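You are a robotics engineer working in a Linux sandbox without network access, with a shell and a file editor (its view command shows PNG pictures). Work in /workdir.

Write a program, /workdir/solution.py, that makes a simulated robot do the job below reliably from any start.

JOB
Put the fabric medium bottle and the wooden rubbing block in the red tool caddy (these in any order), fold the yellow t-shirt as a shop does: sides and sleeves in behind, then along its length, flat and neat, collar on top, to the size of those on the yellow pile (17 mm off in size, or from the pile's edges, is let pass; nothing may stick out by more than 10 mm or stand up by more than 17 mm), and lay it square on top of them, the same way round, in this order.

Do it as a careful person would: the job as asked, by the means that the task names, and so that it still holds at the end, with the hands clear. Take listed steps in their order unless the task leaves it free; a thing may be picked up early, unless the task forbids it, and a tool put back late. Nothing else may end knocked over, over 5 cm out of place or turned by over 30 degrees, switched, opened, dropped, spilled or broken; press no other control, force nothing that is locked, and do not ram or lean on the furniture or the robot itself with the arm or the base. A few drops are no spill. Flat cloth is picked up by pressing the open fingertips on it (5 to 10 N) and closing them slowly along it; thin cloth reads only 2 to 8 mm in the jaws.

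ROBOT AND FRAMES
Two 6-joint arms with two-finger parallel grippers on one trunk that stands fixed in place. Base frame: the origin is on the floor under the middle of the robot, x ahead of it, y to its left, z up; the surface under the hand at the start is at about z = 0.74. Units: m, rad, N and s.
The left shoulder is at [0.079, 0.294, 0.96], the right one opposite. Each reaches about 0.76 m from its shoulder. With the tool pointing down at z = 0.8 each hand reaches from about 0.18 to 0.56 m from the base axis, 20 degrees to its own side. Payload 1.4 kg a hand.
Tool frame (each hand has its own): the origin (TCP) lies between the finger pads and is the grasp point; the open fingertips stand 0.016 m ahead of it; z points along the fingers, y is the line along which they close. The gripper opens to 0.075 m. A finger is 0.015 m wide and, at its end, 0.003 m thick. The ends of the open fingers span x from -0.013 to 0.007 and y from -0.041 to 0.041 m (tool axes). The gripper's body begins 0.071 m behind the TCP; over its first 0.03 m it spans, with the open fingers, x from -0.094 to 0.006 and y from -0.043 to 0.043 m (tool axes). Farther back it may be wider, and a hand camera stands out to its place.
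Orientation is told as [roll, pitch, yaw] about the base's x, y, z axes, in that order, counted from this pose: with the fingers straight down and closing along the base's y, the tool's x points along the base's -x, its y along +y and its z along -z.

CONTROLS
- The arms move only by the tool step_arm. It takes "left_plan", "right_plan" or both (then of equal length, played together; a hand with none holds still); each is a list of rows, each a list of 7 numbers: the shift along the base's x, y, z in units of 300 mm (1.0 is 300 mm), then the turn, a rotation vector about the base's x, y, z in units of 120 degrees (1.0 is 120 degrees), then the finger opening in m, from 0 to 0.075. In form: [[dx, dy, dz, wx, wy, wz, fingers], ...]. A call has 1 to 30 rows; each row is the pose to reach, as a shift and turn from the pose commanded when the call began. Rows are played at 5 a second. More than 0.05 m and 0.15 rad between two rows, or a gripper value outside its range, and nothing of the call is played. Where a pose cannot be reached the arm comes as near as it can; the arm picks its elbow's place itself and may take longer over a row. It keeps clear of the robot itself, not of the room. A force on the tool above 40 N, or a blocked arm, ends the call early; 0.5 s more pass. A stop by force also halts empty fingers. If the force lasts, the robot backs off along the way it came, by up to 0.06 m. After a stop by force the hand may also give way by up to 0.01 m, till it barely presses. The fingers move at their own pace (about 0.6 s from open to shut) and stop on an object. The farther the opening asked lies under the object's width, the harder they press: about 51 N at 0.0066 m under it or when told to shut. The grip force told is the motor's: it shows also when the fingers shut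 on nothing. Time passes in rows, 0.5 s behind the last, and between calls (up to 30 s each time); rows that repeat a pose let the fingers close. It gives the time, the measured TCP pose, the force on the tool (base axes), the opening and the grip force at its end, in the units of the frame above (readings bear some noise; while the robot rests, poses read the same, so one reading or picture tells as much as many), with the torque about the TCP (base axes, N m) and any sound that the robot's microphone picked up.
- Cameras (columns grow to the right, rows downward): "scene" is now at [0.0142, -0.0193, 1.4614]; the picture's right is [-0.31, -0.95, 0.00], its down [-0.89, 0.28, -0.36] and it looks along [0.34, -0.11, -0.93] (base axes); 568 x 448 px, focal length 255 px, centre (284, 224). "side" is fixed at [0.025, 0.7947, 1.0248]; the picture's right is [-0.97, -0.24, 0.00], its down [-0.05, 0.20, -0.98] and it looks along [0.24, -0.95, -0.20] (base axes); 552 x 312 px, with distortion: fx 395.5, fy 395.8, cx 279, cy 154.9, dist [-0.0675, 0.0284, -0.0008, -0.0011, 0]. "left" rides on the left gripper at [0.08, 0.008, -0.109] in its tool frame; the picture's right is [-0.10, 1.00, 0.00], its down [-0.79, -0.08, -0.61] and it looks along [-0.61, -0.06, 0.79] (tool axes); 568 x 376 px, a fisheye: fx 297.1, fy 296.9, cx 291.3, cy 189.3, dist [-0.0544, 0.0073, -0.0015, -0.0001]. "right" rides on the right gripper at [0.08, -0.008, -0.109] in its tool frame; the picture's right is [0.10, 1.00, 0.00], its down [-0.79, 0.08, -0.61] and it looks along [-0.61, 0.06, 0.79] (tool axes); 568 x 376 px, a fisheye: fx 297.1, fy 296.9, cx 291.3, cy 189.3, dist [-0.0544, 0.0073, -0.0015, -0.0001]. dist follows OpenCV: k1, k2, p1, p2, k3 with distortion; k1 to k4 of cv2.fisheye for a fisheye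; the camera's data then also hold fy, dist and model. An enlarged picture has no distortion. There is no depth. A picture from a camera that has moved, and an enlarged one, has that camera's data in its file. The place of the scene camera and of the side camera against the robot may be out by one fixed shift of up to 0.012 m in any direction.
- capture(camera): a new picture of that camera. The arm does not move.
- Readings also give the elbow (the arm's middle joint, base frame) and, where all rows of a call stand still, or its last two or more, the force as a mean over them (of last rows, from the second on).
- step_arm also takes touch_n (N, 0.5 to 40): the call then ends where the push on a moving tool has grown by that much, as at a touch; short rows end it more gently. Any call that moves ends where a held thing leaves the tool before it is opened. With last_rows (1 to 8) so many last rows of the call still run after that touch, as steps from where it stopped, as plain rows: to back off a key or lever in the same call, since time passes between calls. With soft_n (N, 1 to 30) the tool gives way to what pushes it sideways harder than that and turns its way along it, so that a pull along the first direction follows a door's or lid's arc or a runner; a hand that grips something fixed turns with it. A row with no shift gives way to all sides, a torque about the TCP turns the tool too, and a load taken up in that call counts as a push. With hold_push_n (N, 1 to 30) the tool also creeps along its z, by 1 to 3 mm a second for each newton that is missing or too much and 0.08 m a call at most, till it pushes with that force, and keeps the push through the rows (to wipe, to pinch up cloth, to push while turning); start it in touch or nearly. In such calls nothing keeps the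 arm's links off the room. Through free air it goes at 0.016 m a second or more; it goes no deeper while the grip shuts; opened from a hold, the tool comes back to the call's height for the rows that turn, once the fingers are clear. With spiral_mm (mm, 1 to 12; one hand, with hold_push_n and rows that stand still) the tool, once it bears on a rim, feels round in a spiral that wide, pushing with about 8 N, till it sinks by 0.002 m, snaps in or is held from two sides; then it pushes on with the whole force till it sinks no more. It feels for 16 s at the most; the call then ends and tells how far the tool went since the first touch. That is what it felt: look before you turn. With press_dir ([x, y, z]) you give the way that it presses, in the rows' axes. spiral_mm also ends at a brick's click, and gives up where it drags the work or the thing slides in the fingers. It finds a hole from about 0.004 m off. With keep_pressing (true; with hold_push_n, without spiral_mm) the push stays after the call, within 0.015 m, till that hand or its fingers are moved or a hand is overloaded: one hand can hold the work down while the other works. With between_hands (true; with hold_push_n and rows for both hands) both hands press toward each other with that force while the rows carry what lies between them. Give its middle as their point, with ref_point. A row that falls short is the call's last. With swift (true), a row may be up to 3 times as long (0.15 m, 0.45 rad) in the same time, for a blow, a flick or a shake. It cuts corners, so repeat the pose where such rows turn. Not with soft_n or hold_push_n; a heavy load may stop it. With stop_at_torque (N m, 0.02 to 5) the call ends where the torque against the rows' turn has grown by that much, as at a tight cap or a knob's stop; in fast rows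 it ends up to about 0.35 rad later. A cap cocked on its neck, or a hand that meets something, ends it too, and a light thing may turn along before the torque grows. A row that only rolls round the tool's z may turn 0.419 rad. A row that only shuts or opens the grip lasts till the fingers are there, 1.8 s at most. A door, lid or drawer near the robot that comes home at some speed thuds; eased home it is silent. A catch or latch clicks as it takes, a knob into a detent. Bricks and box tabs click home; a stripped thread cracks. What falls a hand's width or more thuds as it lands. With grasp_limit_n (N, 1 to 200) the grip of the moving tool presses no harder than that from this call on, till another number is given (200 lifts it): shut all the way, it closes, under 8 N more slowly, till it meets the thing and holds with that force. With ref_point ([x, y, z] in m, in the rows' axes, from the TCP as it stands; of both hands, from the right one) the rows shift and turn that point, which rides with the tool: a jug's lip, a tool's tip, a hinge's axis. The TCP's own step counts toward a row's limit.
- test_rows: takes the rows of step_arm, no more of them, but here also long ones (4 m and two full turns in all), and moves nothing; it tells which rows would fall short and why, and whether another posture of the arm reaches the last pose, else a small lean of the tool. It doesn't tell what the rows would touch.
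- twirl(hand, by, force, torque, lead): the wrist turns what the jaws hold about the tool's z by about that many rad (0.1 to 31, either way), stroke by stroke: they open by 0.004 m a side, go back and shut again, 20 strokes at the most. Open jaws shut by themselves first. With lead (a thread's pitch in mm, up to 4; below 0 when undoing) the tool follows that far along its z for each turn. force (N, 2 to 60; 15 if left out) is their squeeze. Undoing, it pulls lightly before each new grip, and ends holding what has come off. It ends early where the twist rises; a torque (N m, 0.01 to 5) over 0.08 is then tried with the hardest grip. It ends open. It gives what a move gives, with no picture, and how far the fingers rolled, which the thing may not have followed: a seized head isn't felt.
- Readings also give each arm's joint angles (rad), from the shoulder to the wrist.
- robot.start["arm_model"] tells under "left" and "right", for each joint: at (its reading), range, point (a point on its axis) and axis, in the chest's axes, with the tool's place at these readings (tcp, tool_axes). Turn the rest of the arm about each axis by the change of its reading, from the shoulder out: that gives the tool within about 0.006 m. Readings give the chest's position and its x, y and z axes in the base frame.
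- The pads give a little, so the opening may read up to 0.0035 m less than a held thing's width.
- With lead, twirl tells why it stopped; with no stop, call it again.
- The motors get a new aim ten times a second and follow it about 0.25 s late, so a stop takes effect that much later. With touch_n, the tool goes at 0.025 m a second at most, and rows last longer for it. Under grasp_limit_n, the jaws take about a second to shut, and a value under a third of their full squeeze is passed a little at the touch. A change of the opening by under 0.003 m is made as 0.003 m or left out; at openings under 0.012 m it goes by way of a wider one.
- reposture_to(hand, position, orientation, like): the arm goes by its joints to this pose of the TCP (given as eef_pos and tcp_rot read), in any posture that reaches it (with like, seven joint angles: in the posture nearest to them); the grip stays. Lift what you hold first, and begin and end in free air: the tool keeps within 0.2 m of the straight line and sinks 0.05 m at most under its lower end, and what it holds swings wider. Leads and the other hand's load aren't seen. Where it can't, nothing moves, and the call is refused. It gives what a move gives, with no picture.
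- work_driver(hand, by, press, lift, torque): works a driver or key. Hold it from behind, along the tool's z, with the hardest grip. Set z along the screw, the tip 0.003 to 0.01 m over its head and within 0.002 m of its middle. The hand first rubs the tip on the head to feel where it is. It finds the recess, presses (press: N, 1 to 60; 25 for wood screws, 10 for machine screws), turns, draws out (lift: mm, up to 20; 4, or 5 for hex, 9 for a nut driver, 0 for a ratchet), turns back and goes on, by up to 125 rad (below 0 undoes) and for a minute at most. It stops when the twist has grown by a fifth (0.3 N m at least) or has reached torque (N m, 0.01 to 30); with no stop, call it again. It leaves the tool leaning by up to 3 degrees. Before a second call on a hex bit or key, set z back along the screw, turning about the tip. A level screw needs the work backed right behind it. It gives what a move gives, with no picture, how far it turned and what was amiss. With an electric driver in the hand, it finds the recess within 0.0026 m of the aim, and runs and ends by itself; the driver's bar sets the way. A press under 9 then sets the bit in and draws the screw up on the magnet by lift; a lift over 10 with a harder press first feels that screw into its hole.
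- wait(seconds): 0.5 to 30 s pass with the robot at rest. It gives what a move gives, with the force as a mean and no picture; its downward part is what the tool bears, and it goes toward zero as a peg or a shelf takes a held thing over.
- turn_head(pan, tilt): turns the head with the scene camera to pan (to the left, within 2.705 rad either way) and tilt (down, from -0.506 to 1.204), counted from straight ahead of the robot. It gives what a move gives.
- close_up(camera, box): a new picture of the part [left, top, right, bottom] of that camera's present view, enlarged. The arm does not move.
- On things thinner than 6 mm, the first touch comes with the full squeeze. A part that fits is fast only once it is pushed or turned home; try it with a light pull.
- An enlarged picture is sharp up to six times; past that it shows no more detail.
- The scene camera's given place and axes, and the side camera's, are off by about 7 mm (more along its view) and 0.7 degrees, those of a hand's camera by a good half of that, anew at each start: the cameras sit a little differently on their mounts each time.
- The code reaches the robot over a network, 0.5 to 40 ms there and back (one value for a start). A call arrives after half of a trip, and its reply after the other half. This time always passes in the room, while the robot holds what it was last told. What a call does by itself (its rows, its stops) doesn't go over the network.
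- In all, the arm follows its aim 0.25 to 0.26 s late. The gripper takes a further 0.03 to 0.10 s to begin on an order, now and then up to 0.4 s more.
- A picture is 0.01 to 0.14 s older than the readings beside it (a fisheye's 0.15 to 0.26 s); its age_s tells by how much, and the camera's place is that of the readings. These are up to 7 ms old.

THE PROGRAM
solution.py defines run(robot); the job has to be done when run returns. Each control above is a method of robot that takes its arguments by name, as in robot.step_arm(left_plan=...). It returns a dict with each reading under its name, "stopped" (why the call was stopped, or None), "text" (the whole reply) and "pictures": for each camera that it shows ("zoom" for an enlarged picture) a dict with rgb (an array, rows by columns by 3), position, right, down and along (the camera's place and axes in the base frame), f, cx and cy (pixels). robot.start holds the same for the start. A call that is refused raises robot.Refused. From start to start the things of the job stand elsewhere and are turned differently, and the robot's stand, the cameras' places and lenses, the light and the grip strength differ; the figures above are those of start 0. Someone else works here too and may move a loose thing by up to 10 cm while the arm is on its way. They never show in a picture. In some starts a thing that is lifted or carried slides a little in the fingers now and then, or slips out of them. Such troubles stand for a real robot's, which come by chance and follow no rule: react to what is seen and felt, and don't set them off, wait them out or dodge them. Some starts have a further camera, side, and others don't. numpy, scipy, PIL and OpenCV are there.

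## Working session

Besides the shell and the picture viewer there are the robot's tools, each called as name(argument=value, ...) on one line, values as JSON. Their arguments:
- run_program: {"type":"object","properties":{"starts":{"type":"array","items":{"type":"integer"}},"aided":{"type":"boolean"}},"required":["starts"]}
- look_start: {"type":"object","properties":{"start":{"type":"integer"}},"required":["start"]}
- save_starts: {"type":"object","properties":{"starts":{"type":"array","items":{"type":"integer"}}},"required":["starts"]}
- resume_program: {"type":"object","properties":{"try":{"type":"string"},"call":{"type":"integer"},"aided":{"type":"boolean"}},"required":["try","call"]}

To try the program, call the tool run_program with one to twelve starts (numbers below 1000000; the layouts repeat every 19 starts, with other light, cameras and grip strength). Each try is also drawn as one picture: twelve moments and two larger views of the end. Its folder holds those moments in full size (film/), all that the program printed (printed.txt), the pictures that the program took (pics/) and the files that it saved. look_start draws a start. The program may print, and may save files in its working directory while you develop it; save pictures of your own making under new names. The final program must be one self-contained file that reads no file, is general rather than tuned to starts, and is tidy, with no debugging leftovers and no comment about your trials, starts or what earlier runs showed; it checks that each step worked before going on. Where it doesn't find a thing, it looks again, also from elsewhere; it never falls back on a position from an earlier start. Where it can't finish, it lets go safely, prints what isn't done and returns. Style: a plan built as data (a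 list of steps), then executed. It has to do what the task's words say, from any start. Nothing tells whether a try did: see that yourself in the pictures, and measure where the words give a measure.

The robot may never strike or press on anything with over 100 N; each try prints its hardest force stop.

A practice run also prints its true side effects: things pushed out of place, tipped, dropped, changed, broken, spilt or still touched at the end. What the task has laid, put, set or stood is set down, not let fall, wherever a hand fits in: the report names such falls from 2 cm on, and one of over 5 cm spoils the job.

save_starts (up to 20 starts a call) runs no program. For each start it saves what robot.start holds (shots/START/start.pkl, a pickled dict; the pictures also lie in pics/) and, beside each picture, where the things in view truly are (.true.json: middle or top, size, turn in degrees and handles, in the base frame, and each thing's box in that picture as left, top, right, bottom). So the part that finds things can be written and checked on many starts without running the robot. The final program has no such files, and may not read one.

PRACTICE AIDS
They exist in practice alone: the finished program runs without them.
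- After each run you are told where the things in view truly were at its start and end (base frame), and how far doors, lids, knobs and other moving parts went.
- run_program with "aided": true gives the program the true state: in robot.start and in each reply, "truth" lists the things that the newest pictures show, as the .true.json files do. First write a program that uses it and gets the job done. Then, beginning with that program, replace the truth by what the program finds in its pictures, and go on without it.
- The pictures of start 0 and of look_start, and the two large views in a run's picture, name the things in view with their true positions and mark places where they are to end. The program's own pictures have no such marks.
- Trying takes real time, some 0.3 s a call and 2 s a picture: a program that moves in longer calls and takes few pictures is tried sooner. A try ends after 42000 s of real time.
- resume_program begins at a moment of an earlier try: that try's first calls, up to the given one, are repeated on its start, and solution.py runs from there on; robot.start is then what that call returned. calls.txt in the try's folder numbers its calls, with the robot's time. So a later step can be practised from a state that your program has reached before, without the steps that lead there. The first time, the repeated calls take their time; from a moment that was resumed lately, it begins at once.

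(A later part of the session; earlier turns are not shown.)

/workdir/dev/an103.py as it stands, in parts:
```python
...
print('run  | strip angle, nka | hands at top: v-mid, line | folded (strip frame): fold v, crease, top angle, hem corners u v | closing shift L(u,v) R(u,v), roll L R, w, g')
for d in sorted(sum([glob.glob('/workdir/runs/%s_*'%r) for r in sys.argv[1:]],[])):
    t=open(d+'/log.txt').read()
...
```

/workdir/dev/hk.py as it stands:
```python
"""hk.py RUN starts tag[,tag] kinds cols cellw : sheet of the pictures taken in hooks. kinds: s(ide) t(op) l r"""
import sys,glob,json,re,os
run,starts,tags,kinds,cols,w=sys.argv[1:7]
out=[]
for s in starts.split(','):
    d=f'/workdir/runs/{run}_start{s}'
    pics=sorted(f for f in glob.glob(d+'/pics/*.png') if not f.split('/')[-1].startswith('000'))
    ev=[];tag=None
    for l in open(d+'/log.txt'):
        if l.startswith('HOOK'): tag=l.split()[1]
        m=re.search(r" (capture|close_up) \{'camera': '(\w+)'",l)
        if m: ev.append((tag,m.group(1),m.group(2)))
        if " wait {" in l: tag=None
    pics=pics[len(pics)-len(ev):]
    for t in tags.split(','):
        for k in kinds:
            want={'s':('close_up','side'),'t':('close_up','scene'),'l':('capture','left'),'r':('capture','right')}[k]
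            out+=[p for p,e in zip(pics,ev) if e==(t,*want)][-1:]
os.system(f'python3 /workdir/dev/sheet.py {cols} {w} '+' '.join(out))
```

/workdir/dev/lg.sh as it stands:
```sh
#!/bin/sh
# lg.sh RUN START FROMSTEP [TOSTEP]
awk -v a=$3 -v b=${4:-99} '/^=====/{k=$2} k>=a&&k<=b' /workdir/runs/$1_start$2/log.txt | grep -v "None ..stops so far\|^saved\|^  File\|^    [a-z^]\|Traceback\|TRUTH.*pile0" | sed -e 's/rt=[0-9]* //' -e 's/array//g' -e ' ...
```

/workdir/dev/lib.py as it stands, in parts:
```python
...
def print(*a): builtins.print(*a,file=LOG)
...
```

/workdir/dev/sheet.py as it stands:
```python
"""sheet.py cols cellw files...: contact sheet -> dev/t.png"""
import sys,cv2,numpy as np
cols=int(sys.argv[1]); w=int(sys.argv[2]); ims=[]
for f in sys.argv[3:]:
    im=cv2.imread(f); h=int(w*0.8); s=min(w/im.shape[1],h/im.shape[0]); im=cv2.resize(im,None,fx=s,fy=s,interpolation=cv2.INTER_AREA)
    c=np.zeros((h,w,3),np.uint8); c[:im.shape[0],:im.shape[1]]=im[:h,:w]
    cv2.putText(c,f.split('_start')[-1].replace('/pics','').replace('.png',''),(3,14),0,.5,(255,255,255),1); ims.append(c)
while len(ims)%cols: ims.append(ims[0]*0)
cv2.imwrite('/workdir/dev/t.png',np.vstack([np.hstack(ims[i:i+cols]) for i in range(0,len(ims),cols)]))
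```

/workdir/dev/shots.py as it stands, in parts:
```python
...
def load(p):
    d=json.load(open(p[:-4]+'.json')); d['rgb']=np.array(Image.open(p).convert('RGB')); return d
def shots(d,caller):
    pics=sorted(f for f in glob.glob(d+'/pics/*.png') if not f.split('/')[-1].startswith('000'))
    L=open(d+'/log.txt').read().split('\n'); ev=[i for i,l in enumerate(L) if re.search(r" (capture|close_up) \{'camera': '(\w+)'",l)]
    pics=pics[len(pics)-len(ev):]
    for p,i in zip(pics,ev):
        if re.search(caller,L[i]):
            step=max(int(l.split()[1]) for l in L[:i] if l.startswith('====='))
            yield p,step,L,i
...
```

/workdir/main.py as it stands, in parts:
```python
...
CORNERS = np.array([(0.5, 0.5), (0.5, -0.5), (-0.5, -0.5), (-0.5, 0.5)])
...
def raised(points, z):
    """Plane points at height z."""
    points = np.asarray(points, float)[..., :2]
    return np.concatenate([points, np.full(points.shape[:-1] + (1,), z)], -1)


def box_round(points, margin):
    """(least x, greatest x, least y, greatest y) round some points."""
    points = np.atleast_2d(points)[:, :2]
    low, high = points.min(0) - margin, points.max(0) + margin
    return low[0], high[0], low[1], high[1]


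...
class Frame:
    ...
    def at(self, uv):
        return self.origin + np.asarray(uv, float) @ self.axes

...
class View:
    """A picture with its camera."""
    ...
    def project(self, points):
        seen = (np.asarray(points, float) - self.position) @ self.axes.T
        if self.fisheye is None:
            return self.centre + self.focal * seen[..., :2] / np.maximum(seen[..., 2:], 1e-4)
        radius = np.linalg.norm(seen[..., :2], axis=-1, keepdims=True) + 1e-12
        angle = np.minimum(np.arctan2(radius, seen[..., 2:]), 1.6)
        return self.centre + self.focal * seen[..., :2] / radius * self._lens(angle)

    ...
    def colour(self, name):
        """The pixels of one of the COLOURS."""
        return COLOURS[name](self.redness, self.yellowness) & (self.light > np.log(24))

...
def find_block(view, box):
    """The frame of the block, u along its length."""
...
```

View /workdir/dev/t.png

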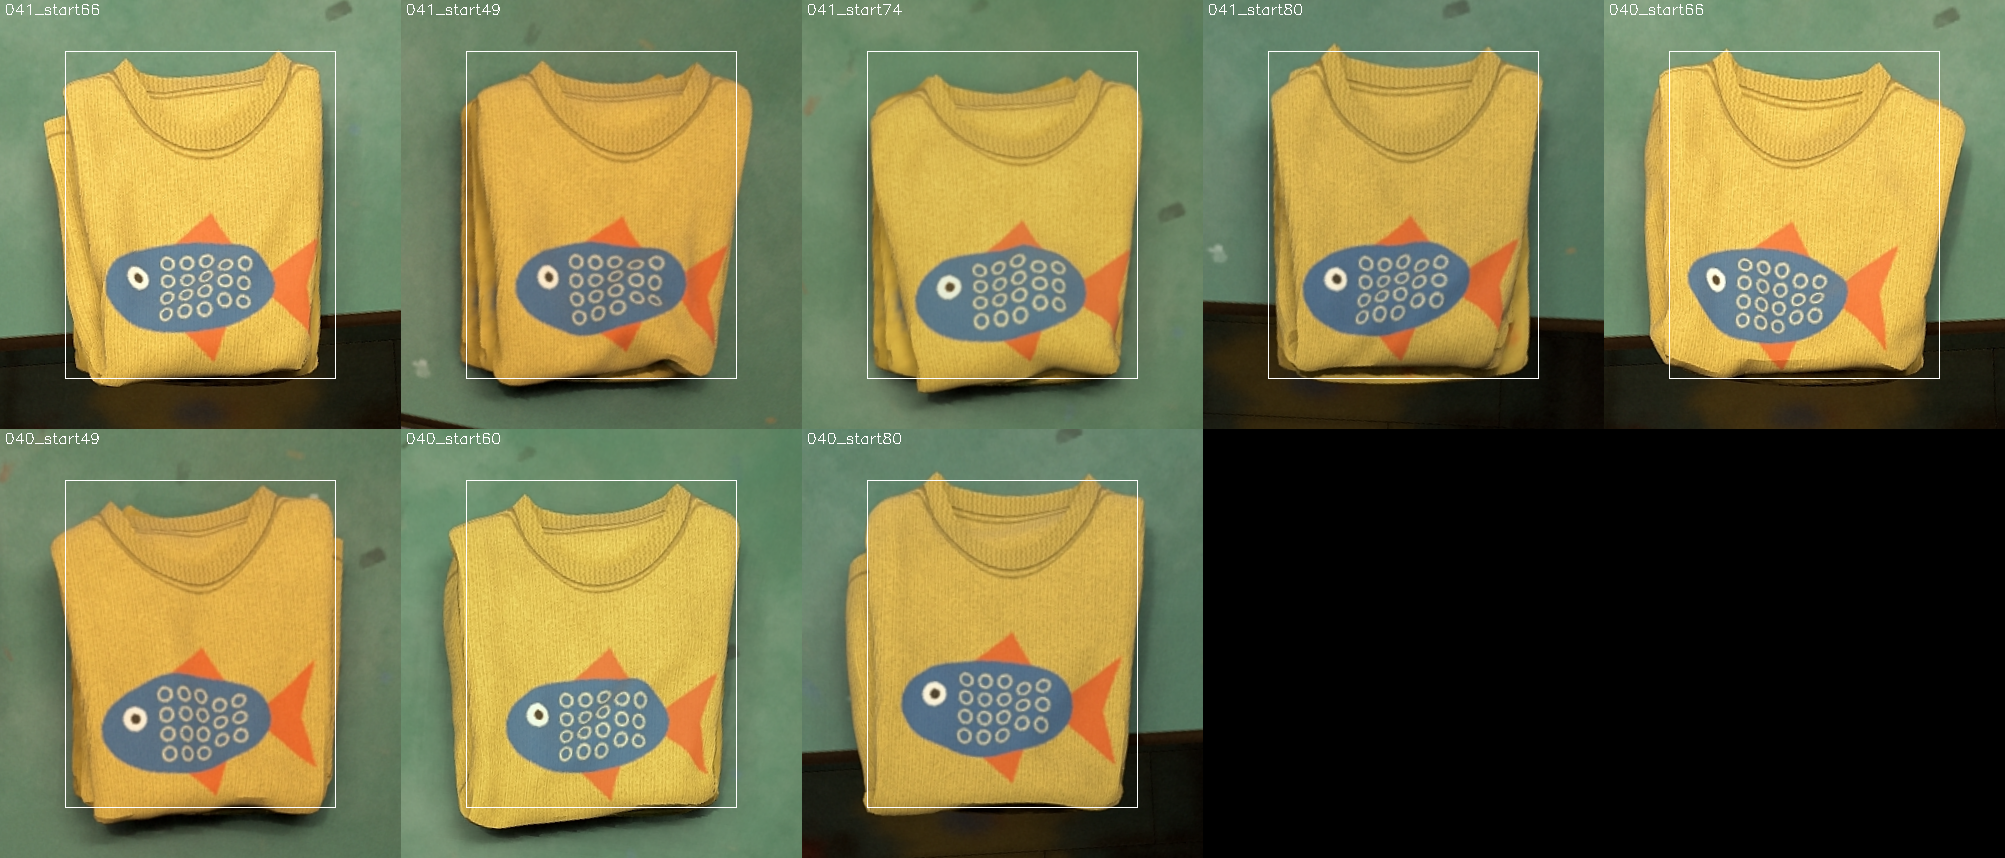

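```bash
cd /workdir; diff <(sed -n '/^# -* the sides/,/^def locate_shirt/p' dev/src_040/f_fold.py) <(sed -n '/^# -* the sides/,/^def locate_shirt/p' src/f_fold.py); cd dev; timeout 200 python3 an98.py 040 2>&1 | tail -8; timeout 200 python3 an98.py 041 2>&1 | tail -8; cat shots.py
```

```text
3,5c3,7
< HEM_POINT, SHOULDER_POINT, SIDE_POINT = np.array([(0.028, 0.086), (0.392, 0.095), (0.13, 0.135)])
< HEM_RANGE, STRIP_ANGLE, STRIP_Y = (0.26, 0.303), -5.0, -0.03
< TAUT = 0.012
---
> # The strip tapers toward the hem, so that the hem half is hidden behind the collar half in the end.
> HEM_POINT, SHOULDER_POINT, SIDE_POINT = np.array([(0.028, 0.078), (0.392, 0.095), (0.13, 0.135)])
> HEM_END, COLLAR_END = SHIRT_OUTLINE[SHIRT_OUTLINE[:, 0] < 0.12], SHIRT_OUTLINE[SHIRT_OUTLINE[:, 0] > 0.24]
> HEM_RANGE, STRIP_ANGLE, STRIP_Y = (0.26, 0.303), -2.8, -0.044
> TAUT, RETRY_INWARD = 0.012, 0.006
8,11c10,13
< ZIGZAGS = {"left": [(-0.066, 0.35)] * 4 + [(0.019, 0.311), (0.15, 0.231), (0.233, 0.166),
<                                             (0.194, 0.166), (0.096, 0.053), (0.06, 0.026), (RIDGE, 0.012)],
<            "right": [(-0.052, 0.357)] * 4 + [(0.033, 0.318), (0.166, 0.238), (0.263, 0.174),
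<                                              (0.224, 0.174), (0.103, 0.056), (0.06, 0.026), (RIDGE, 0.012)]}
---
> ZIGZAGS = {"left": [(-0.115, 0.35)] * 4 + [(-0.04, 0.311), (0.088, 0.231), (0.207, 0.138),
>                                             (0.168, 0.138), (0.083, 0.045), (0.055, 0.024), (RIDGE, 0.012)],
>            "right": [(-0.056, 0.355)] * 4 + [(0.029, 0.316), (0.162, 0.236), (0.26, 0.172),
>                                              (0.221, 0.172), (0.1, 0.055), (0.06, 0.026), (RIDGE, 0.012)]}
13c15
< DROOP, DROOP_FROM = 0.12, 0.62
---
> DROOP, DROOP_FROM = 0.12, 0.66
040_49  L11 hem 168 sh 187 own [ 25. -14.  63. -46.] nk  -4 | Lturn z 160 dy 214 | R x 619 z 168 dy 241 [-10.  30.   0.] span 363  folded 179 187 slv  58 -49 done 156 195 slv  52 -52
040_60  L3 hem 176 sh 189 own [ 54. -30.  59. -43.] nk  -3 | Lturn z 163 dy 212 | R x 623 z 172 dy 240 [-7. 32.  0.] span 375  folded 173 192 slv  54 -43 done 169 205 slv  52 -39
040_66  L9 hem 203 sh 198 own [ 37. -69.  31. -47.] nk  10 | Lturn z 164 dy 207 | R x 677 z 180 dy 236 [-9. 41.  0.] span 371  folded 178 197 slv  29 -46 done 171 222 slv  25 -44
040_74  L17 hem 160 sh 192 own [ 18. -10.  59. -47.] nk  -7 | Lturn z 165 dy 211 | R x 624 z 177 dy 241 [-10.  29.   0.] span 367  folded 174 194 slv  54 -46 done 169 204 slv  54 -42
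040_80  L4 hem 185 sh 176 own [ 41. -40.  67. -46.] nk   1 | Lturn z 164 dy 212 | R x 685 z 177 dy 242 [-10.  44.   0.] span 385  folded 174 184 slv  60 -49 done 174 188 slv  61 -49
041_49  L11 hem 143 sh 167 own [  5.   9.  82. -54.] nk -15 | Lturn z 138 dy 190 | R x 637 z 171 dy 242 [-10.  32.   2.] span 365  folded 166 176 slv  73 -55 done 146 189 slv  72 -54
041_60  L3 hem 150 sh 174 own [  6.   4.  66. -65.] nk   4 | Lturn z 138 dy 187 | R x 642 z 171 dy 235 [-9. 34.  0.] span 372  folded 159 180 slv  61 -61
041_66  L9 hem 152 sh 168 own [ 18.   1.  79. -63.] nk  -6 | Lturn z 137 dy 184 | R x 690 z 172 dy 232 [-10.  42.   1.] span 375  folded 157 176 slv  76 -61 done 145 195 slv  67 -69
041_74  L17 hem 139 sh 174 own [ 11.  20.  76. -44.] nk  -8 | Lturn z 137 dy 186 | R x 635 z 171 dy 234 [-9. 31.  1.] span 367  folded 148 177 slv  75 -45 done 135 180 slv  69 -47
041_80  L4 hem 147 sh 168 own [  3.   4.  72. -69.] nk  -4 | Lturn z 137 dy 186 | R x 690 z 171 dy 235 [-9. 44.  1.] span 377  folded 161 171 slv  64 -69 done 143 174 slv  71 -63
"""helper: (run dir, picture file, caller, job state before, next truth) for logged pictures"""
import sys,glob,re,os,json,pickle,ast
sys.path[:0]=['/workdir/dev','/workdir']
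import numpy as np, main as M
from PIL import Image
M.print=lambda *a:None
def load(p):
    d=json.load(open(p[:-4]+'.json')); d['rgb']=np.array(Image.open(p).convert('RGB')); return d
def shots(d,caller):
    pics=sorted(f for f in glob.glob(d+'/pics/*.png') if not f.split('/')[-1].startswith('000'))
    L=open(d+'/log.txt').read().split('\n'); ev=[i for i,l in enumerate(L) if re.search(r" (capture|close_up) \{'camera': '(\w+)'",l)]
    pics=pics[len(pics)-len(ev):]
    for p,i in zip(pics,ev):
        if re.search(caller,L[i]):
            step=max(int(l.split()[1]) for l in L[:i] if l.startswith('====='))
            yield p,step,L,i
def truth(L,i,name='yellow t-shirt',back=False):
    for l in (L[:i][::-1] if back else L[i:]):
        if l.startswith('TRUTH') and f' {name} '+'{' in l: return ast.literal_eval(l[l.index('{'):])
def job(d,k):
    j=M.Job.__new__(M.Job); j.__dict__.update(pickle.load(open(f'{d}/state{k}.pkl','rb'))); return j
```

```bash
cd /workdir; W=200 dev/lg.sh 041 78 0 3 | grep -v "reposture\|park" | cut -c1-190 | head -90
```

```text
===== 0 look over the table
#5 t=6.2 survey turn_head {'pan': -0.15, 'tilt': 1.0}
#6 look_round<survey capture
#7 look<survey close_up
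 > register (([ 2.1, 1.7, -7.1, -0.6, 0.2, 0.5]), 1428)
#9 t=11.5 move<survey n=16 L p=[ 0.3809 -0.1461 0.8816] e=[-4 2 2] lean=[-30 23 -6] F=[-3.9, 5.8, 0.2] w=0.0449 g=0.1
#9 t=11.5 move<survey n=16 R p=[ 0.5653 -0.4295 0.8823] e=[3 0 2] lean=[ 0 21 0] F=[-10.8, 3.9, -1.3] w=0.0449 g=0.2
#10 sight<survey capture
 > register (([-10.5, -7.7, 1.4, 1.6, -1.3, 0.2]), 1282)
#11 sight<survey capture
 > register (([-12.3, -7.8, -3.7, 1.4, 2.3, -1.2]), 1094)
#16 look_round<survey capture
#17 look<see_print close_up
 > register (([32.2, 17.9, 0. , 0. , -0. , -2.9]), 778)
 > see_pile Frame(origin=([ 0.4251, -0.6842]), angle=np.float64(1.7359734939127875))
errors {'left': ([ 0.6, -3.3, 1.9, -0.5, -0. , -0. , 0.6, -2.1, 0.2]), 'right': ([10.3, -0.9, -0.2, -0.5, 0.1, 0.2, 2.2, -0.5, 0.9])}
TRUTH (last seen) yellow t-shirt {'centre': [0.524, -0.29, 0.742], 'corners': [[0.293, -0.123, 0.742], [0.293, -0.456, 0.742], [0.639, -0.542, 0.743], [0.639, -0.038, 0.743]], 'top_z': 0.748
TRUTH (last seen) pile {'centre': [0.425, -0.682, 0.771], 'yaw': -87.0, 'tilt': 0}
===== 1 put the bottle in the caddy
#18 look<look_for close_up
 > find_caddy Frame(origin=([0.456 , 0.0921]), angle=0.0)
 > look_for Frame(origin=([ 0.3052, -0.0443]), angle=0.0)
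#20 t=23.4 move<hover_over n=15 L p=[ 0.313 -0.0525 0.869 ] e=[ 5 -6 -1] lean=[-38 2 0] F=[-4.2, 5.4, -1.8] w=0.075 g=0.0
#21 sight<left_hand_view capture
 > register (([16.4, -5.1, 2. , -0.9, -2.4, 1.1]), 504)
 > hover_over (Pose(tip=([ 0.3112, -0.0523, 0.77 ]), lean=(np.float64(-38.23243072682017), 0, 0), opening=0.075), Pose(tip=([0.409 , 0.0996, 0.774 ]), lean=(-10.0, 0, 0), opening=0.075))
#23 t=24.4 move<pick_up n=1 L p=[ 0.3109 -0.0493 0.8685] e=[ 0 3 -3] lean=[-39 -1 1] F=[6.1, -8.2, 0.3] w=0.075 g=0.1
#25 t=25.2 move<pick_up n=1 L p=[ 0.3105 -0.0492 0.8584] e=[-1 3 0] lean=[-39 -1 1] F=[3.5, -2.5, 1.4] w=0.075 g=0.0
#26 t=29.3 lower<pick_up n=12 L p=[ 0.3119 -0.0509 0.7724] e=[1 1 3] lean=[-38 0 0] F=[-1.0, 0.0, 2.3] w=0.075 g=0.0
#27 t=31.6 grip<pick_up n=1 L p=[ 0.3128 -0.0526 0.7701] e=[2 0 0] lean=[-38 0 0] F=[-4.8, 7.6, 1.2] w=0.0386 g=29.9
#29 t=32.8 move<pick_up n=3 L p=[ 0.3143 -0.0551 0.8372] e=[ 3 -3 -5] lean=[-39 1 0] F=[1.3, -0.2, -3.7] w=0.0386 g=30.4
#31 t=34.7 move<set_in_caddy n=6 L p=[ 0.4029 -0.0557 0.8418] e=[-3 2 -4] lean=[-11 5 -3] F=[6.8, -6.7, -1.6] w=0.0386 g=29.8
#32 sight<left_hand_view capture
 > register (([-15.3, 3.3, 2.3, 1.1, 2.6, -1.8]), 904)
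 > find_caddy Frame(origin=([0.465 , 0.1061]), angle=0.0)
#34 t=36.8 move<set_in_caddy n=6 L p=[0.4066 0.1013 0.8447] e=[-2 2 -1] lean=[-9 -1 1] F=[8.3, -3.7, -2.3] w=0.0386 g=30.1
#35 t=40.8 lower<set_in_caddy n=11 L p=[0.4088 0.1012 0.7742] e=[0 0 0] lean=[-10 0 0] F=[-2.1, 1.8, 1.4] w=0.0384 g=30.0
 ! stopped in row 11 (left hand): the force on the tool changed by as much as was asked; the commanded pose now lies on the row's line, as far along as the tool got 
#36 t=41.7 grip<set_down_and_clear n=1 L p=[0.4086 0.1011 0.7744] e=[0 0 0] lean=[-10 0 0] F=[2.3, -2.6, -0.1] w=0.0554 g=0.1
#40 look<look_for close_up
 > find_caddy Frame(origin=([0.4562, 0.0928]), angle=-0.734527587890625)
 > look_for Frame(origin=([0.4134, 0.0993]), angle=0.0)
errors {'left': ([ 9.4, -1.2, 4.6, -1.4, -0.1, -0.5, 1.5, -2.3, -0.1]), 'right': ([10.3, -0.9, -0.2, -0.5, 0.1, 0.2, 2.2, -0.5, 0.9])}
TRUTH (last seen) yellow t-shirt {'centre': [0.524, -0.29, 0.742], 'corners': [[0.293, -0.123, 0.742], [0.293, -0.456, 0.742], [0.639, -0.542, 0.743], [0.639, -0.038, 0.743]], 'top_z': 0.748
TRUTH (last seen) pile {'centre': [0.425, -0.682, 0.771], 'yaw': -87.0, 'tilt': 0}
===== 2 put the block in the caddy
#41 look<look_for close_up
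 > find_caddy Frame(origin=([0.4561, 0.0927]), angle=-0.7161636352539062)
 > look_for Frame(origin=([ 0.4633, -0.0279]), angle=-22.61986541748047)
#43 t=50.4 move<hover_over n=13 L p=[ 0.4741 -0.0313 0.8262] e=[ 5 -1 1] lean=[-22 16 -3] F=[-8.1, 5.0, -0.4] w=0.0634 g=0.0
#44 sight<left_hand_view capture
 > register (([ 0.6, -0. , -0.5, -0.2, -0.2, -0.2]), 320)
 > hover_over (Pose(tip=([ 0.4532, -0.0357, 0.7508]), lean=(-23.96248626708985, 10, 0), opening=0.064), Pose(tip=([0.4933, 0.0916, 0.7548]), lean=(23.283836364746094, 10, 0), opening=0.064))
#46 t=51.5 move<pick_up n=1 L p=[ 0.4573 -0.0359 0.8255] e=[4 0 1] lean=[-24 13 -3] F=[-5.4, 3.6, -0.2] w=0.0634 g=0.2
#48 t=52.5 move<pick_up n=2 L p=[ 0.4497 -0.0344 0.7953] e=[-4 1 3] lean=[-24 11 0] F=[1.6, -0.4, 2.1] w=0.0634 g=0.0
#49 t=53.4 settle<pick_up n=1 L p=[ 0.4543 -0.0374 0.7942] e=[-1 -1 1] lean=[-24 12 0] F=[-9.9, 8.1, 0.7] w=0.0634 g=0.1
#50 t=55.3 lower<pick_up n=6 L p=[ 0.4568 -0.0271 0.7798] e=[0 0 0] lean=[-24 12 2] F=[-3.1, 3.6, 0.3] w=0.0636 g=0.5
 ! stopped in row 5 (left hand): the force on the tool changed by as much as was asked; the commanded pose now lies on the row's line, as far along as the tool got 
#51 t=57.0 lower<pick_up n=4 L p=[ 0.4549 -0.0288 0.7523] e=[-2 -2 3] lean=[-24 11 2] F=[-0.6, -0.3, 3.0] w=0.0636 g=0.1
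#52 t=59.1 grip<pick_up n=1 L p=[ 0.4559 -0.032 0.7505] e=[-1 -5 1] lean=[-24 12 1] F=[-9.0, 8.0, 2.2] w=0.0336 g=29.8
#54 t=60.3 move<pick_up n=3 L p=[ 0.4543 -0.0404 0.8178] e=[ 1 -5 -5] lean=[-24 13 -4] F=[1.7, -0.6, -4.0] w=0.0336 g=29.6
#56 t=62.4 move<set_in_caddy n=7 L p=[ 0.402 -0.0639 0.8249] e=[-2 -7 -2] lean=[22 9 -2] F=[-1.9, 2.6, -2.5] w=0.0336 g=29.8
#57 sight<left_hand_view capture
 > register (([ 0.8, -1.4, -0.2, -0.4, -0.3, -0.4]), 344)
 > find_caddy Frame(origin=([0.4554, 0.1162]), angle=0.9240454435348511)
#59 t=64.8 move<set_in_caddy n=8 L p=[0.4866 0.0887 0.8247] e=[-7 -3 -2] lean=[24 9 -1] F=[8.1, -4.2, -1.1] w=0.0336 g=29.6
#60 t=65.5 settle<set_in_caddy n=1 L p=[0.4983 0.0877 0.8296] e=[ 0 -6 1] lean=[24 11 -2] F=[-10.1, 4.5, -0.1] w=0.0336 g=30.6
#61 t=69.6 lower<set_in_caddy n=11 L p=[0.4962 0.0877 0.7552] e=[0 0 0] lean=[24 10 -1] F=[-6.9, 3.2, -1.0] w=0.0336 g=30.2
 ! stopped in row 11 (left hand): the force on the tool changed by as much as was asked; the commanded pose now lies on the row's line, as far along as the tool got 
#62 t=70.9 grip<set_down_and_clear n=1 L p=[0.4958 0.0873 0.7554] e=[0 0 0] lean=[24 10 -1] F=[-0.5, 0.6, -0.2] w=0.0565 g=0.0
#66 look<look_for close_up
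 > find_caddy Frame(origin=([0.4562, 0.0927]), angle=-0.987762451171875)
#67 look<look_for close_up
 > find_caddy Frame(origin=([0.456 , 0.0921]), angle=0.0)
 > look_for None
#68 look<look_for close_up
 > find_caddy Frame(origin=([0.4561, 0.0927]), angle=-0.9710235595703125)
#69 look<look_for close_up
 > find_caddy Frame(origin=([0.456 , 0.0921]), angle=0.0)
 > look_for None
#70 look<look_for close_up
 > find_caddy Frame(origin=([0.4562, 0.0928]), angle=-0.784820556640625)
#71 look<look_for close_up
 > find_caddy Frame(origin=([0.456 , 0.0921]), angle=0.0)
 > look_for None
#72 look<look_for close_up
 > find_caddy Frame(origin=([0.4562, 0.0928]), angle=-0.8069305419921875)
#73 look<look_for close_up
 > find_caddy Frame(origin=([0.456 , 0.0921]), angle=0.0)
 > look_for None
```

```bash
cd /workdir/dev; cat > an104.py <<'EOF'
from shots import *
from main import *
from builtins import print
import cv2
out=[]
for rs in sys.argv[1:]:
    d='/workdir/runs/'+rs
    for p,step,L,i in shots(d,"left_hand_view"):
        if step!=2 or not any('hover_over' in l for l in L[i-1:i]): continue
        pic=load(p); view=View(pic); rgb=pic['rgb'].copy()
        wood = ndimage.binary_closing(view.colour("wood") & ~view.colour("cloth"), iterations=2)
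        edge=wood&~ndimage.binary_erosion(wood); rgb[edge]=(255,0,255)
        f=find_block(view,box_round(view.position[:2]+(.08,-.03),.15))
        if f:
            for z,c in((.774,(0,0,255)),(.74,(0,255,255))):
                px=view.project(raised(f.at(CORNERS*(.07,.042)),z)).astype(np.int32); cv2.polylines(rgb,[px],True,c,1)
        print(rs,p[-14:],f,pic.get('age_s')); cv2.putText(rgb,rs,(4,14),0,.5,(255,255,255)); out.append(rgb)
n=3; out+=[out[0]*0]*(-len(out)%n)
Image.fromarray(np.vstack([np.hstack(out[k:k+n]) for k in range(0,len(out),n)])).save('/workdir/dev/t.png')
EOF
python3 an104.py 041_start78 040_start78 041_start60 041_start49 041_start66 041_start80; grep -o "wooden[^}]*}" ../runs/041_start78/log.txt | head -3
```

```text
041_start78 s/052_left.png Frame(origin=array([ 0.44710446, -0.02953364]), angle=-22.2490234375) 0.254
040_start78 s/053_left.png Frame(origin=array([ 0.44902664, -0.02443608]), angle=-22.61986541748047) 0.234
041_start60 s/051_left.png Frame(origin=array([0.28324542, 0.00455588]), angle=-25.70995330810547) 0.198
041_start49 s/054_left.png Frame(origin=array([0.39529999, 0.00710001]), angle=26.565052032470703) 0.179
041_start66 s/054_left.png Frame(origin=array([0.52385004, 0.03105   ]), angle=-2.1211013793945312) 0.248
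041_start80 s/053_left.png Frame(origin=array([0.57285602, 0.13119513]), angle=6.34019136428833) 0.166
```

View /workdir/dev/t.png

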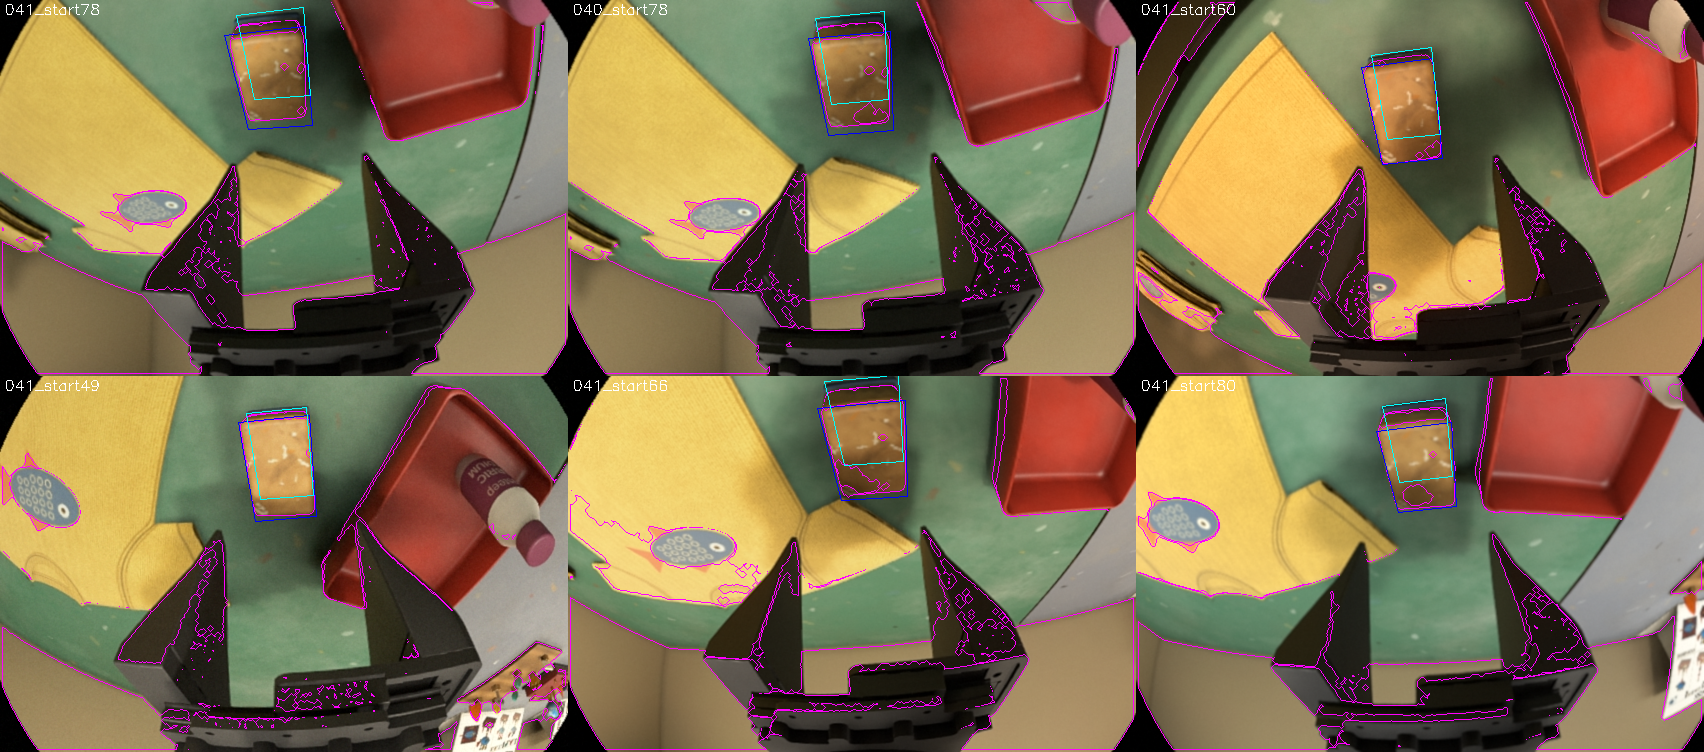

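```bash
cd /workdir; cat dev/fin.py | head -30; python3 dev/fin.py 040 49,60,66,74,80; python3 dev/fin.py 041 49,66,74,80; python3 dev/hk.py 041 49,66,74,80 done s 4 480; cat dev/sol041.py; cat dev/harness.py
```

```text
"""fin.py RUN starts : the shirt's true corners in the frame of the top pile shirt"""
import sys,re,ast,numpy as np
np.set_printoptions(precision=0,suppress=True,linewidth=200)
for s in sys.argv[2].split(','):
    L=[l for l in open(f'/workdir/runs/{sys.argv[1]}_start{s}/log.txt') if l.startswith('TRUTH')]
    seen=None
    for i,l in enumerate(L):
        tag=l.split()[1]
        if 'yellow t-shirt' in l and (tag in('done','home','yellow') or i>=len(L)-3):
            t=ast.literal_eval(l[l.index('{'):]); p=ast.literal_eval(L[i+1][L[i+1].index('{'):]); q=ast.literal_eval(L[i+2][L[i+2].index('{'):]) if i+2<len(L) else p
            if str(t)==seen: continue
            seen=str(t)
            a=np.radians(p['yaw']+90); R=np.array([[np.cos(a),np.sin(a)],[-np.sin(a),np.cos(a)]])
            f=lambda x:(np.array(x)[...,:2]-p['centre'][:2])@R.T*1000
            c=f(t['corners']); c=c[np.lexsort((c[:,1]>0,c[:,0]>0))]
            print(s,tag,'top',round((t['top_z']-.782)*1000),'corners',*c,'neck',f(t['neck']),'hem',*f(t['own_corners'][:2]),'slv',*f(t['own_corners'][2:]),'| pile',p['centre'][:2],p['yaw']+90,'lower',f(q['centre']),q['yaw']-p['yaw'])
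49 done top 28 corners [-117.  -80.] [-121.   76.] [ 94. -87.] [ 71. 107.] neck [94. 11.] hem [69. 24.] [ 77. -29.] slv [24. 58.] [ 24. -46.] | pile [0.345, -0.102] -3.0 lower [10. -0.] -3.0
49 home top 29 corners [-116.  -81.] [-121.   76.] [ 94. -87.] [ 71. 105.] neck [95. 11.] hem [69. 23.] [ 77. -28.] slv [24. 58.] [ 25. -45.] | pile [0.345, -0.216] 3.0 lower [12.  4.] -3.0
49 home top 29 corners [-117.  -82.] [-119.   78.] [ 94. -88.] [ 71. 104.] neck [95. 10.] hem [70. 23.] [ 77. -29.] slv [24. 57.] [ 25. -47.] | pile [0.37, -0.408] 11.0 lower [14.  9.] -3.0
49 home top 29 corners [-116.  -83.] [-120.   78.] [ 94. -87.] [78. 99.] neck [95. 11.] hem [69. 24.] [ 77. -28.] slv [23. 58.] [ 24. -46.] | pile [0.39, -0.605] 0.0 lower [11.  2.] -3.0
60 done top 28 corners [-105.  -76.] [-124.   94.] [ 88. -94.] [ 74. 111.] neck [94.  3.] hem [70. 81.] [79. -9.] slv [45. 61.] [ 19. -30.] | pile [0.362, -0.091] -2.0 lower [10.  1.] -2.0
60 home top 28 corners [-105.  -76.] [-123.   95.] [ 89. -94.] [ 74. 106.] neck [95.  3.] hem [71. 79.] [ 80. -11.] slv [45. 59.] [ 19. -30.] | pile [0.352, -0.209] -9.0 lower [11.  1.] -3.0
60 home top 28 corners [-105.  -76.] [-123.   95.] [ 89. -94.] [ 74. 107.] neck [94.  3.] hem [71. 80.] [ 79. -10.] slv [45. 60.] [ 18. -31.] | pile [0.328, -0.386] -8.0 lower [11.  1.] -3.0
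60 home top 28 corners [-105.  -77.] [-125.   94.] [ 90. -92.] [ 74. 108.] neck [94.  4.] hem [70. 81.] [80. -9.] slv [44. 60.] [ 19. -30.] | pile [0.317, -0.564] 2.0 lower [11.  8.] -3.0
66 done top 34 corners [-109.  -72.] [-105.   99.] [  62. -113.] [ 94. 107.] neck [95.  2.] hem [101.  85.] [ 82. -62.] slv [32. 26.] [ 20. -41.] | pile [0.359, -0.071] -2.0 lower [10.  0.] -3.0
66 home top 33 corners [-108.  -72.] [-103.  100.] [  63. -112.] [ 95. 107.] neck [95.  4.] hem [102.  85.] [ 83. -61.] slv [33. 26.] [ 22. -40.] | pile [0.362, -0.197] 13.0 lower [14. 10.] -3.0
66 home top 33 corners [-109.  -71.] [-104.  100.] [  62. -113.] [ 95. 107.] neck [95.  3.] hem [102.  84.] [ 82. -62.] slv [32. 26.] [ 20. -41.] | pile [0.432, -0.391] 29.0 lower [8. 1.] -3.0
66 home top 33 corners [-107.  -73.] [-104.   99.] [  65. -111.] [ 92. 110.] neck [96.  5.] hem [101.  87.] [ 84. -61.] slv [32. 27.] [ 21. -40.] | pile [0.5, -0.583] 6.0 lower [14.  9.] -2.0
74 done top 27 corners [-106.  -96.] [-113.   73.] [  93. -108.] [83. 97.] neck [101. -10.] hem [88. 39.] [ 92. -25.] slv [34. 46.] [ 32. -50.] | pile [0.348, -0.102] 1.0 lower [10.  2.] -3.0
74 home top 27 corners [-106.  -96.] [-113.   74.] [  93. -106.] [83. 97.] neck [100. -10.] hem [88. 40.] [ 92. -25.] slv [34. 47.] [ 31. -49.] | pile [0.342, -0.22] -5.0 lower [ 9. -2.] -3.0
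74 home top 27 corners [-105.  -97.] [-113.   73.] [  94. -107.] [83. 96.] neck [100. -10.] hem [88. 39.] [ 93. -25.] slv [34. 46.] [ 32. -49.] | pile [0.324, -0.356] -5.0 lower [10. -3.] -3.0
74 home top 27 corners [-104.  -96.] [-113.   73.] [  94. -106.] [83. 97.] neck [101.  -9.] hem [88. 40.] [ 93. -24.] slv [34. 47.] [ 33. -49.] | pile [0.311, -0.497] 0.0 lower [11.  2.] -3.0
74 home top 27 corners [-105.  -96.] [-112.   75.] [  94. -106.] [84. 97.] neck [101. -10.] hem [88. 40.] [ 92. -25.] slv [35. 47.] [ 33. -49.] | pile [0.297, -0.638] -11.0 lower [11. -1.] -4.0
80 done top 27 corners [-108.  -81.] [-118.   94.] [100. -97.] [97. 91.] neck [108.  -6.] hem [68. 80.] [ 83. -39.] slv [42. 60.] [ 30. -49.] | pile [0.347, -0.076] -3.0 lower [11.  1.] -2.0
80 home top 28 corners [-109.  -79.] [-116.   96.] [ 99. -98.] [98. 91.] neck [109.  -7.] hem [68. 79.] [ 83. -39.] slv [43. 60.] [ 29. -48.] | pile [0.349, -0.195] 9.0 lower [14. 11.] -2.0
80 home top 28 corners [-108.  -81.] [-118.   95.] [100. -98.] [97. 90.] neck [108.  -7.] hem [68. 80.] [ 83. -40.] slv [42. 59.] [ 29. -48.] | pile [0.386, -0.331] 23.0 lower [10.  3.] -1.0
80 home top 28 corners [-108.  -80.] [-117.   97.] [ 99. -97.] [97. 91.] neck [108.  -6.] hem [68. 80.] [ 83. -39.] slv [41. 61.] [ 28. -48.] | pile [0.426, -0.47] 5.0 lower [13. 11.] -1.0
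49 done top 40 corners [-110.  -73.] [-116.   73.] [  86. -100.] [84. 89.] neck [ 95. -12.] hem [72. -8.] [ 79. -27.] slv [39. 68.] [ 34. -59.] | pile [0.352, -0.167] 11.0 lower [13. 10.] -2.0
66 done top 34 corners [-110.  -70.] [-117.   75.] [100. -83.] [ 67. 110.] neck [99. -2.] hem [77. 54.] [86.  5.] slv [28. 77.] [ 30. -59.] | pile [0.356, -0.069] -4.0 lower [10. -1.] -2.0
74 done top 43 corners [-114.  -75.] [-124.   60.] [ 91. -86.] [69. 93.] neck [88. -5.] hem [66.  9.] [76.  6.] slv [25. 70.] [ 23. -47.] | pile [0.35, -0.107] 0.0 lower [10.  3.] -2.0
80 done top 38 corners [-107.  -58.] [-102.   85.] [ 88. -94.] [103.  79.] neck [102.  -5.] hem [100.   9.] [ 88. -26.] slv [34. 70.] [ 28. -64.] | pile [0.347, -0.103] 5.0 lower [14.  5.] -4.0
import sys; sys.path.insert(0,'/workdir/dev')
from harness import *
def side(spy,pts):
    if 'sv' not in spy.__dict__:
        try: spy.sv=M.View(spy.capture(camera='side')['pictures']['side'])
        except spy.Refused: spy.sv=None
    if spy.sv is None: return
    px=spy.sv.project(np.array(pts)); lo=np.clip(px.min(0),0,(500,280)).astype(int); hi=np.clip(px.max(0),lo+30,(552,312)).astype(int)
    try: spy.close_up(camera='side',box=[*lo.tolist(),*hi.tolist()])
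    except Exception as e: log('side failed',e)
def hook(job,tag):
    spy=job.robot; log('HOOK',tag)
    if tag=='strip': side(spy,[(.2,-.04,.72),(.75,-.04,.72),(.2,-.2,.85)])
    elif tag=='top':
        x,y=job.arms.aim['left'].tip[:2]
        side(spy,[(x-.06,y+.05,.73),(x+.28,y+.05,.73),(x-.06,y-.15,.86),(x+.28,y-.15,.86)])
    else:
        x,y=job.pile.origin if tag in('laid','done','home','over','climb') else job.shirt.at((-.115,0))
        d=.3 if tag in('over','climb') else .16
        side(spy,[(x-.16,y+.1,.73),(x+d,y+.1,.73),(x-.16,y-.1,.88),(x+d,y-.1,.88)])
        if tag in('done',): job.look((x-.17,x+.17,y-.17,y+.17))
    spy.wait(seconds=.5); truth(spy,tag)
M.Job.hook=hook
def run(robot):
    drive(robot,steps=range(10))
"""dev wrapper: logs every call, pickles the job after each step, can resume."""
import sys,os,re,time,pickle,builtins,traceback,shutil,inspect
import numpy as np
sys.path.insert(0,'/workdir')
shutil.copy('/workdir/main.py','main_used.py')
import main as M
np.set_printoptions(precision=4,suppress=True,linewidth=200)
LOG=open('log.txt','a',buffering=1)
def log(*a): builtins.print(*a,file=LOG)
M.print=log
START=int(re.findall(r'start(\d+)',os.getcwd())[0])
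class Spy:
    def __init__(s,robot): s.r=robot; s.Refused=robot.Refused; s.start=robot.start; s.n=0; s.t0=time.time(); s.job=None; s.T={}; s.pend=None; s.note(robot.start)
    def note(s,r):
        for t in r.get('truth') or []:
            n=t['name']
            if 'folded' in n: n='pile' if t['centre'][2]>0.76 else 'pile0'
            s.T[n]=t
    def flush(s):
        if s.pend:
            tag,hs,r=s.pend; s.pend=None; a=s.job.arms
            for h in hs:
                m=a.measured(h)
                log(f"{tag} {h[0].upper()} p={m.tip} e={np.round((m.tip-a.aim[h].tip)*1000).astype(int)} lean={np.round(m.lean).astype(int)} F={r[h+'_wrist_force']} w={r[h+'_width']} g={r[h+'_gripper_force']}")
            extra=[t for t in r['text'].split('\n') if not t.startswith(('clock','left_','right_','chest','head')) and 'joints allow' not in t and not t.startswith('stops so far')]
            if extra or r['stopped']: log('    !',r['stopped'],extra)
    def __getattr__(s,name):
        f=getattr(s.r,name)
        def g(**kw):
            s.flush()
            r=f(**kw); s.n+=1; s.note(r)
            st=[x.function for x in inspect.stack(0) if x.filename.endswith('main.py') and x.function not in('play','<genexpr>','<dictcomp>')]
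            tag=f"#{s.n} t={r.get('clock')} rt={time.time()-s.t0:.0f} {'<'.join(st[:2])}"
            if name=='step_arm':
                hs=[h for h in M.HANDS if h+'_plan' in kw]; s.pend=(tag+f" n={len(kw[hs[0]+'_plan'])}",hs,r)
            elif name=='test_rows':
                if 'fall short' in r['text']: log(tag,'TEST',r['text'][:300])
            else: log(tag,name,kw)
            return r
        return g
def wrap(name):
    f=getattr(M,name)
    def g(*a,**k):
        r=f(*a,**k)
        d=r
        if name=='measure_packet': d=(a[0].shirt,round(a[0].packet_length,4))
        if name=='register': d=((r.motion*[1000,1000,1000,57,57,57]).round(1),r.matched)
        log('   >',name,d); return r
    setattr(M,name,g)
for n in 'register see_pile find_caddy measure_packet measure_shirt look_for hover_over'.split():
    if hasattr(M,n): wrap(n)
def truth(spy,tag=''):
    for k in('yellow t-shirt','pile','pile0'):
        if k in spy.T: log('TRUTH',tag,k,{a:b for a,b in spy.T[k].items() if a not in('name','box','size','foot_top_z')})
def drive(robot,steps=None,resume=None,after=None):
    spy=Spy(robot); job=M.Job(spy); spy.job=job
    if resume:
        d=pickle.load(open(resume,'rb')); spy.n=d.pop('n'); job.__dict__.update(d); job.robot=spy; job.arms.robot=spy
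    for k,(name,action,*args) in enumerate(M.PLAN):
        if steps is not None and k not in steps: continue
        log('=====',k,name)
        try: action(job,*args)
        except Exception as e:
            spy.flush(); log('FAILED',traceback.format_exc()); print('FAILED at',k,repr(e))
            try:
                job.arms.grip(M.HANDS,0.03); job.arms.park(); job.look((0.17,0.75,-0.5,0.2)); truth(spy)
            except Exception: log(traceback.format_exc())
            return job
        spy.flush(); log('errors',{h:np.r_[e[:3]*1000,np.degrees(e[3:])].round(1) for h,e in job.arms.errors.items()}); truth(spy,'(last seen)')
        job.robot=job.arms.robot=None
        pickle.dump(dict(job.__dict__,n=spy.n),open(f'state{k}.pkl','wb')); job.robot=job.arms.robot=spy
        log('saved',k,'at call',spy.n)
        if after: after(k,job,spy)
    return job
```

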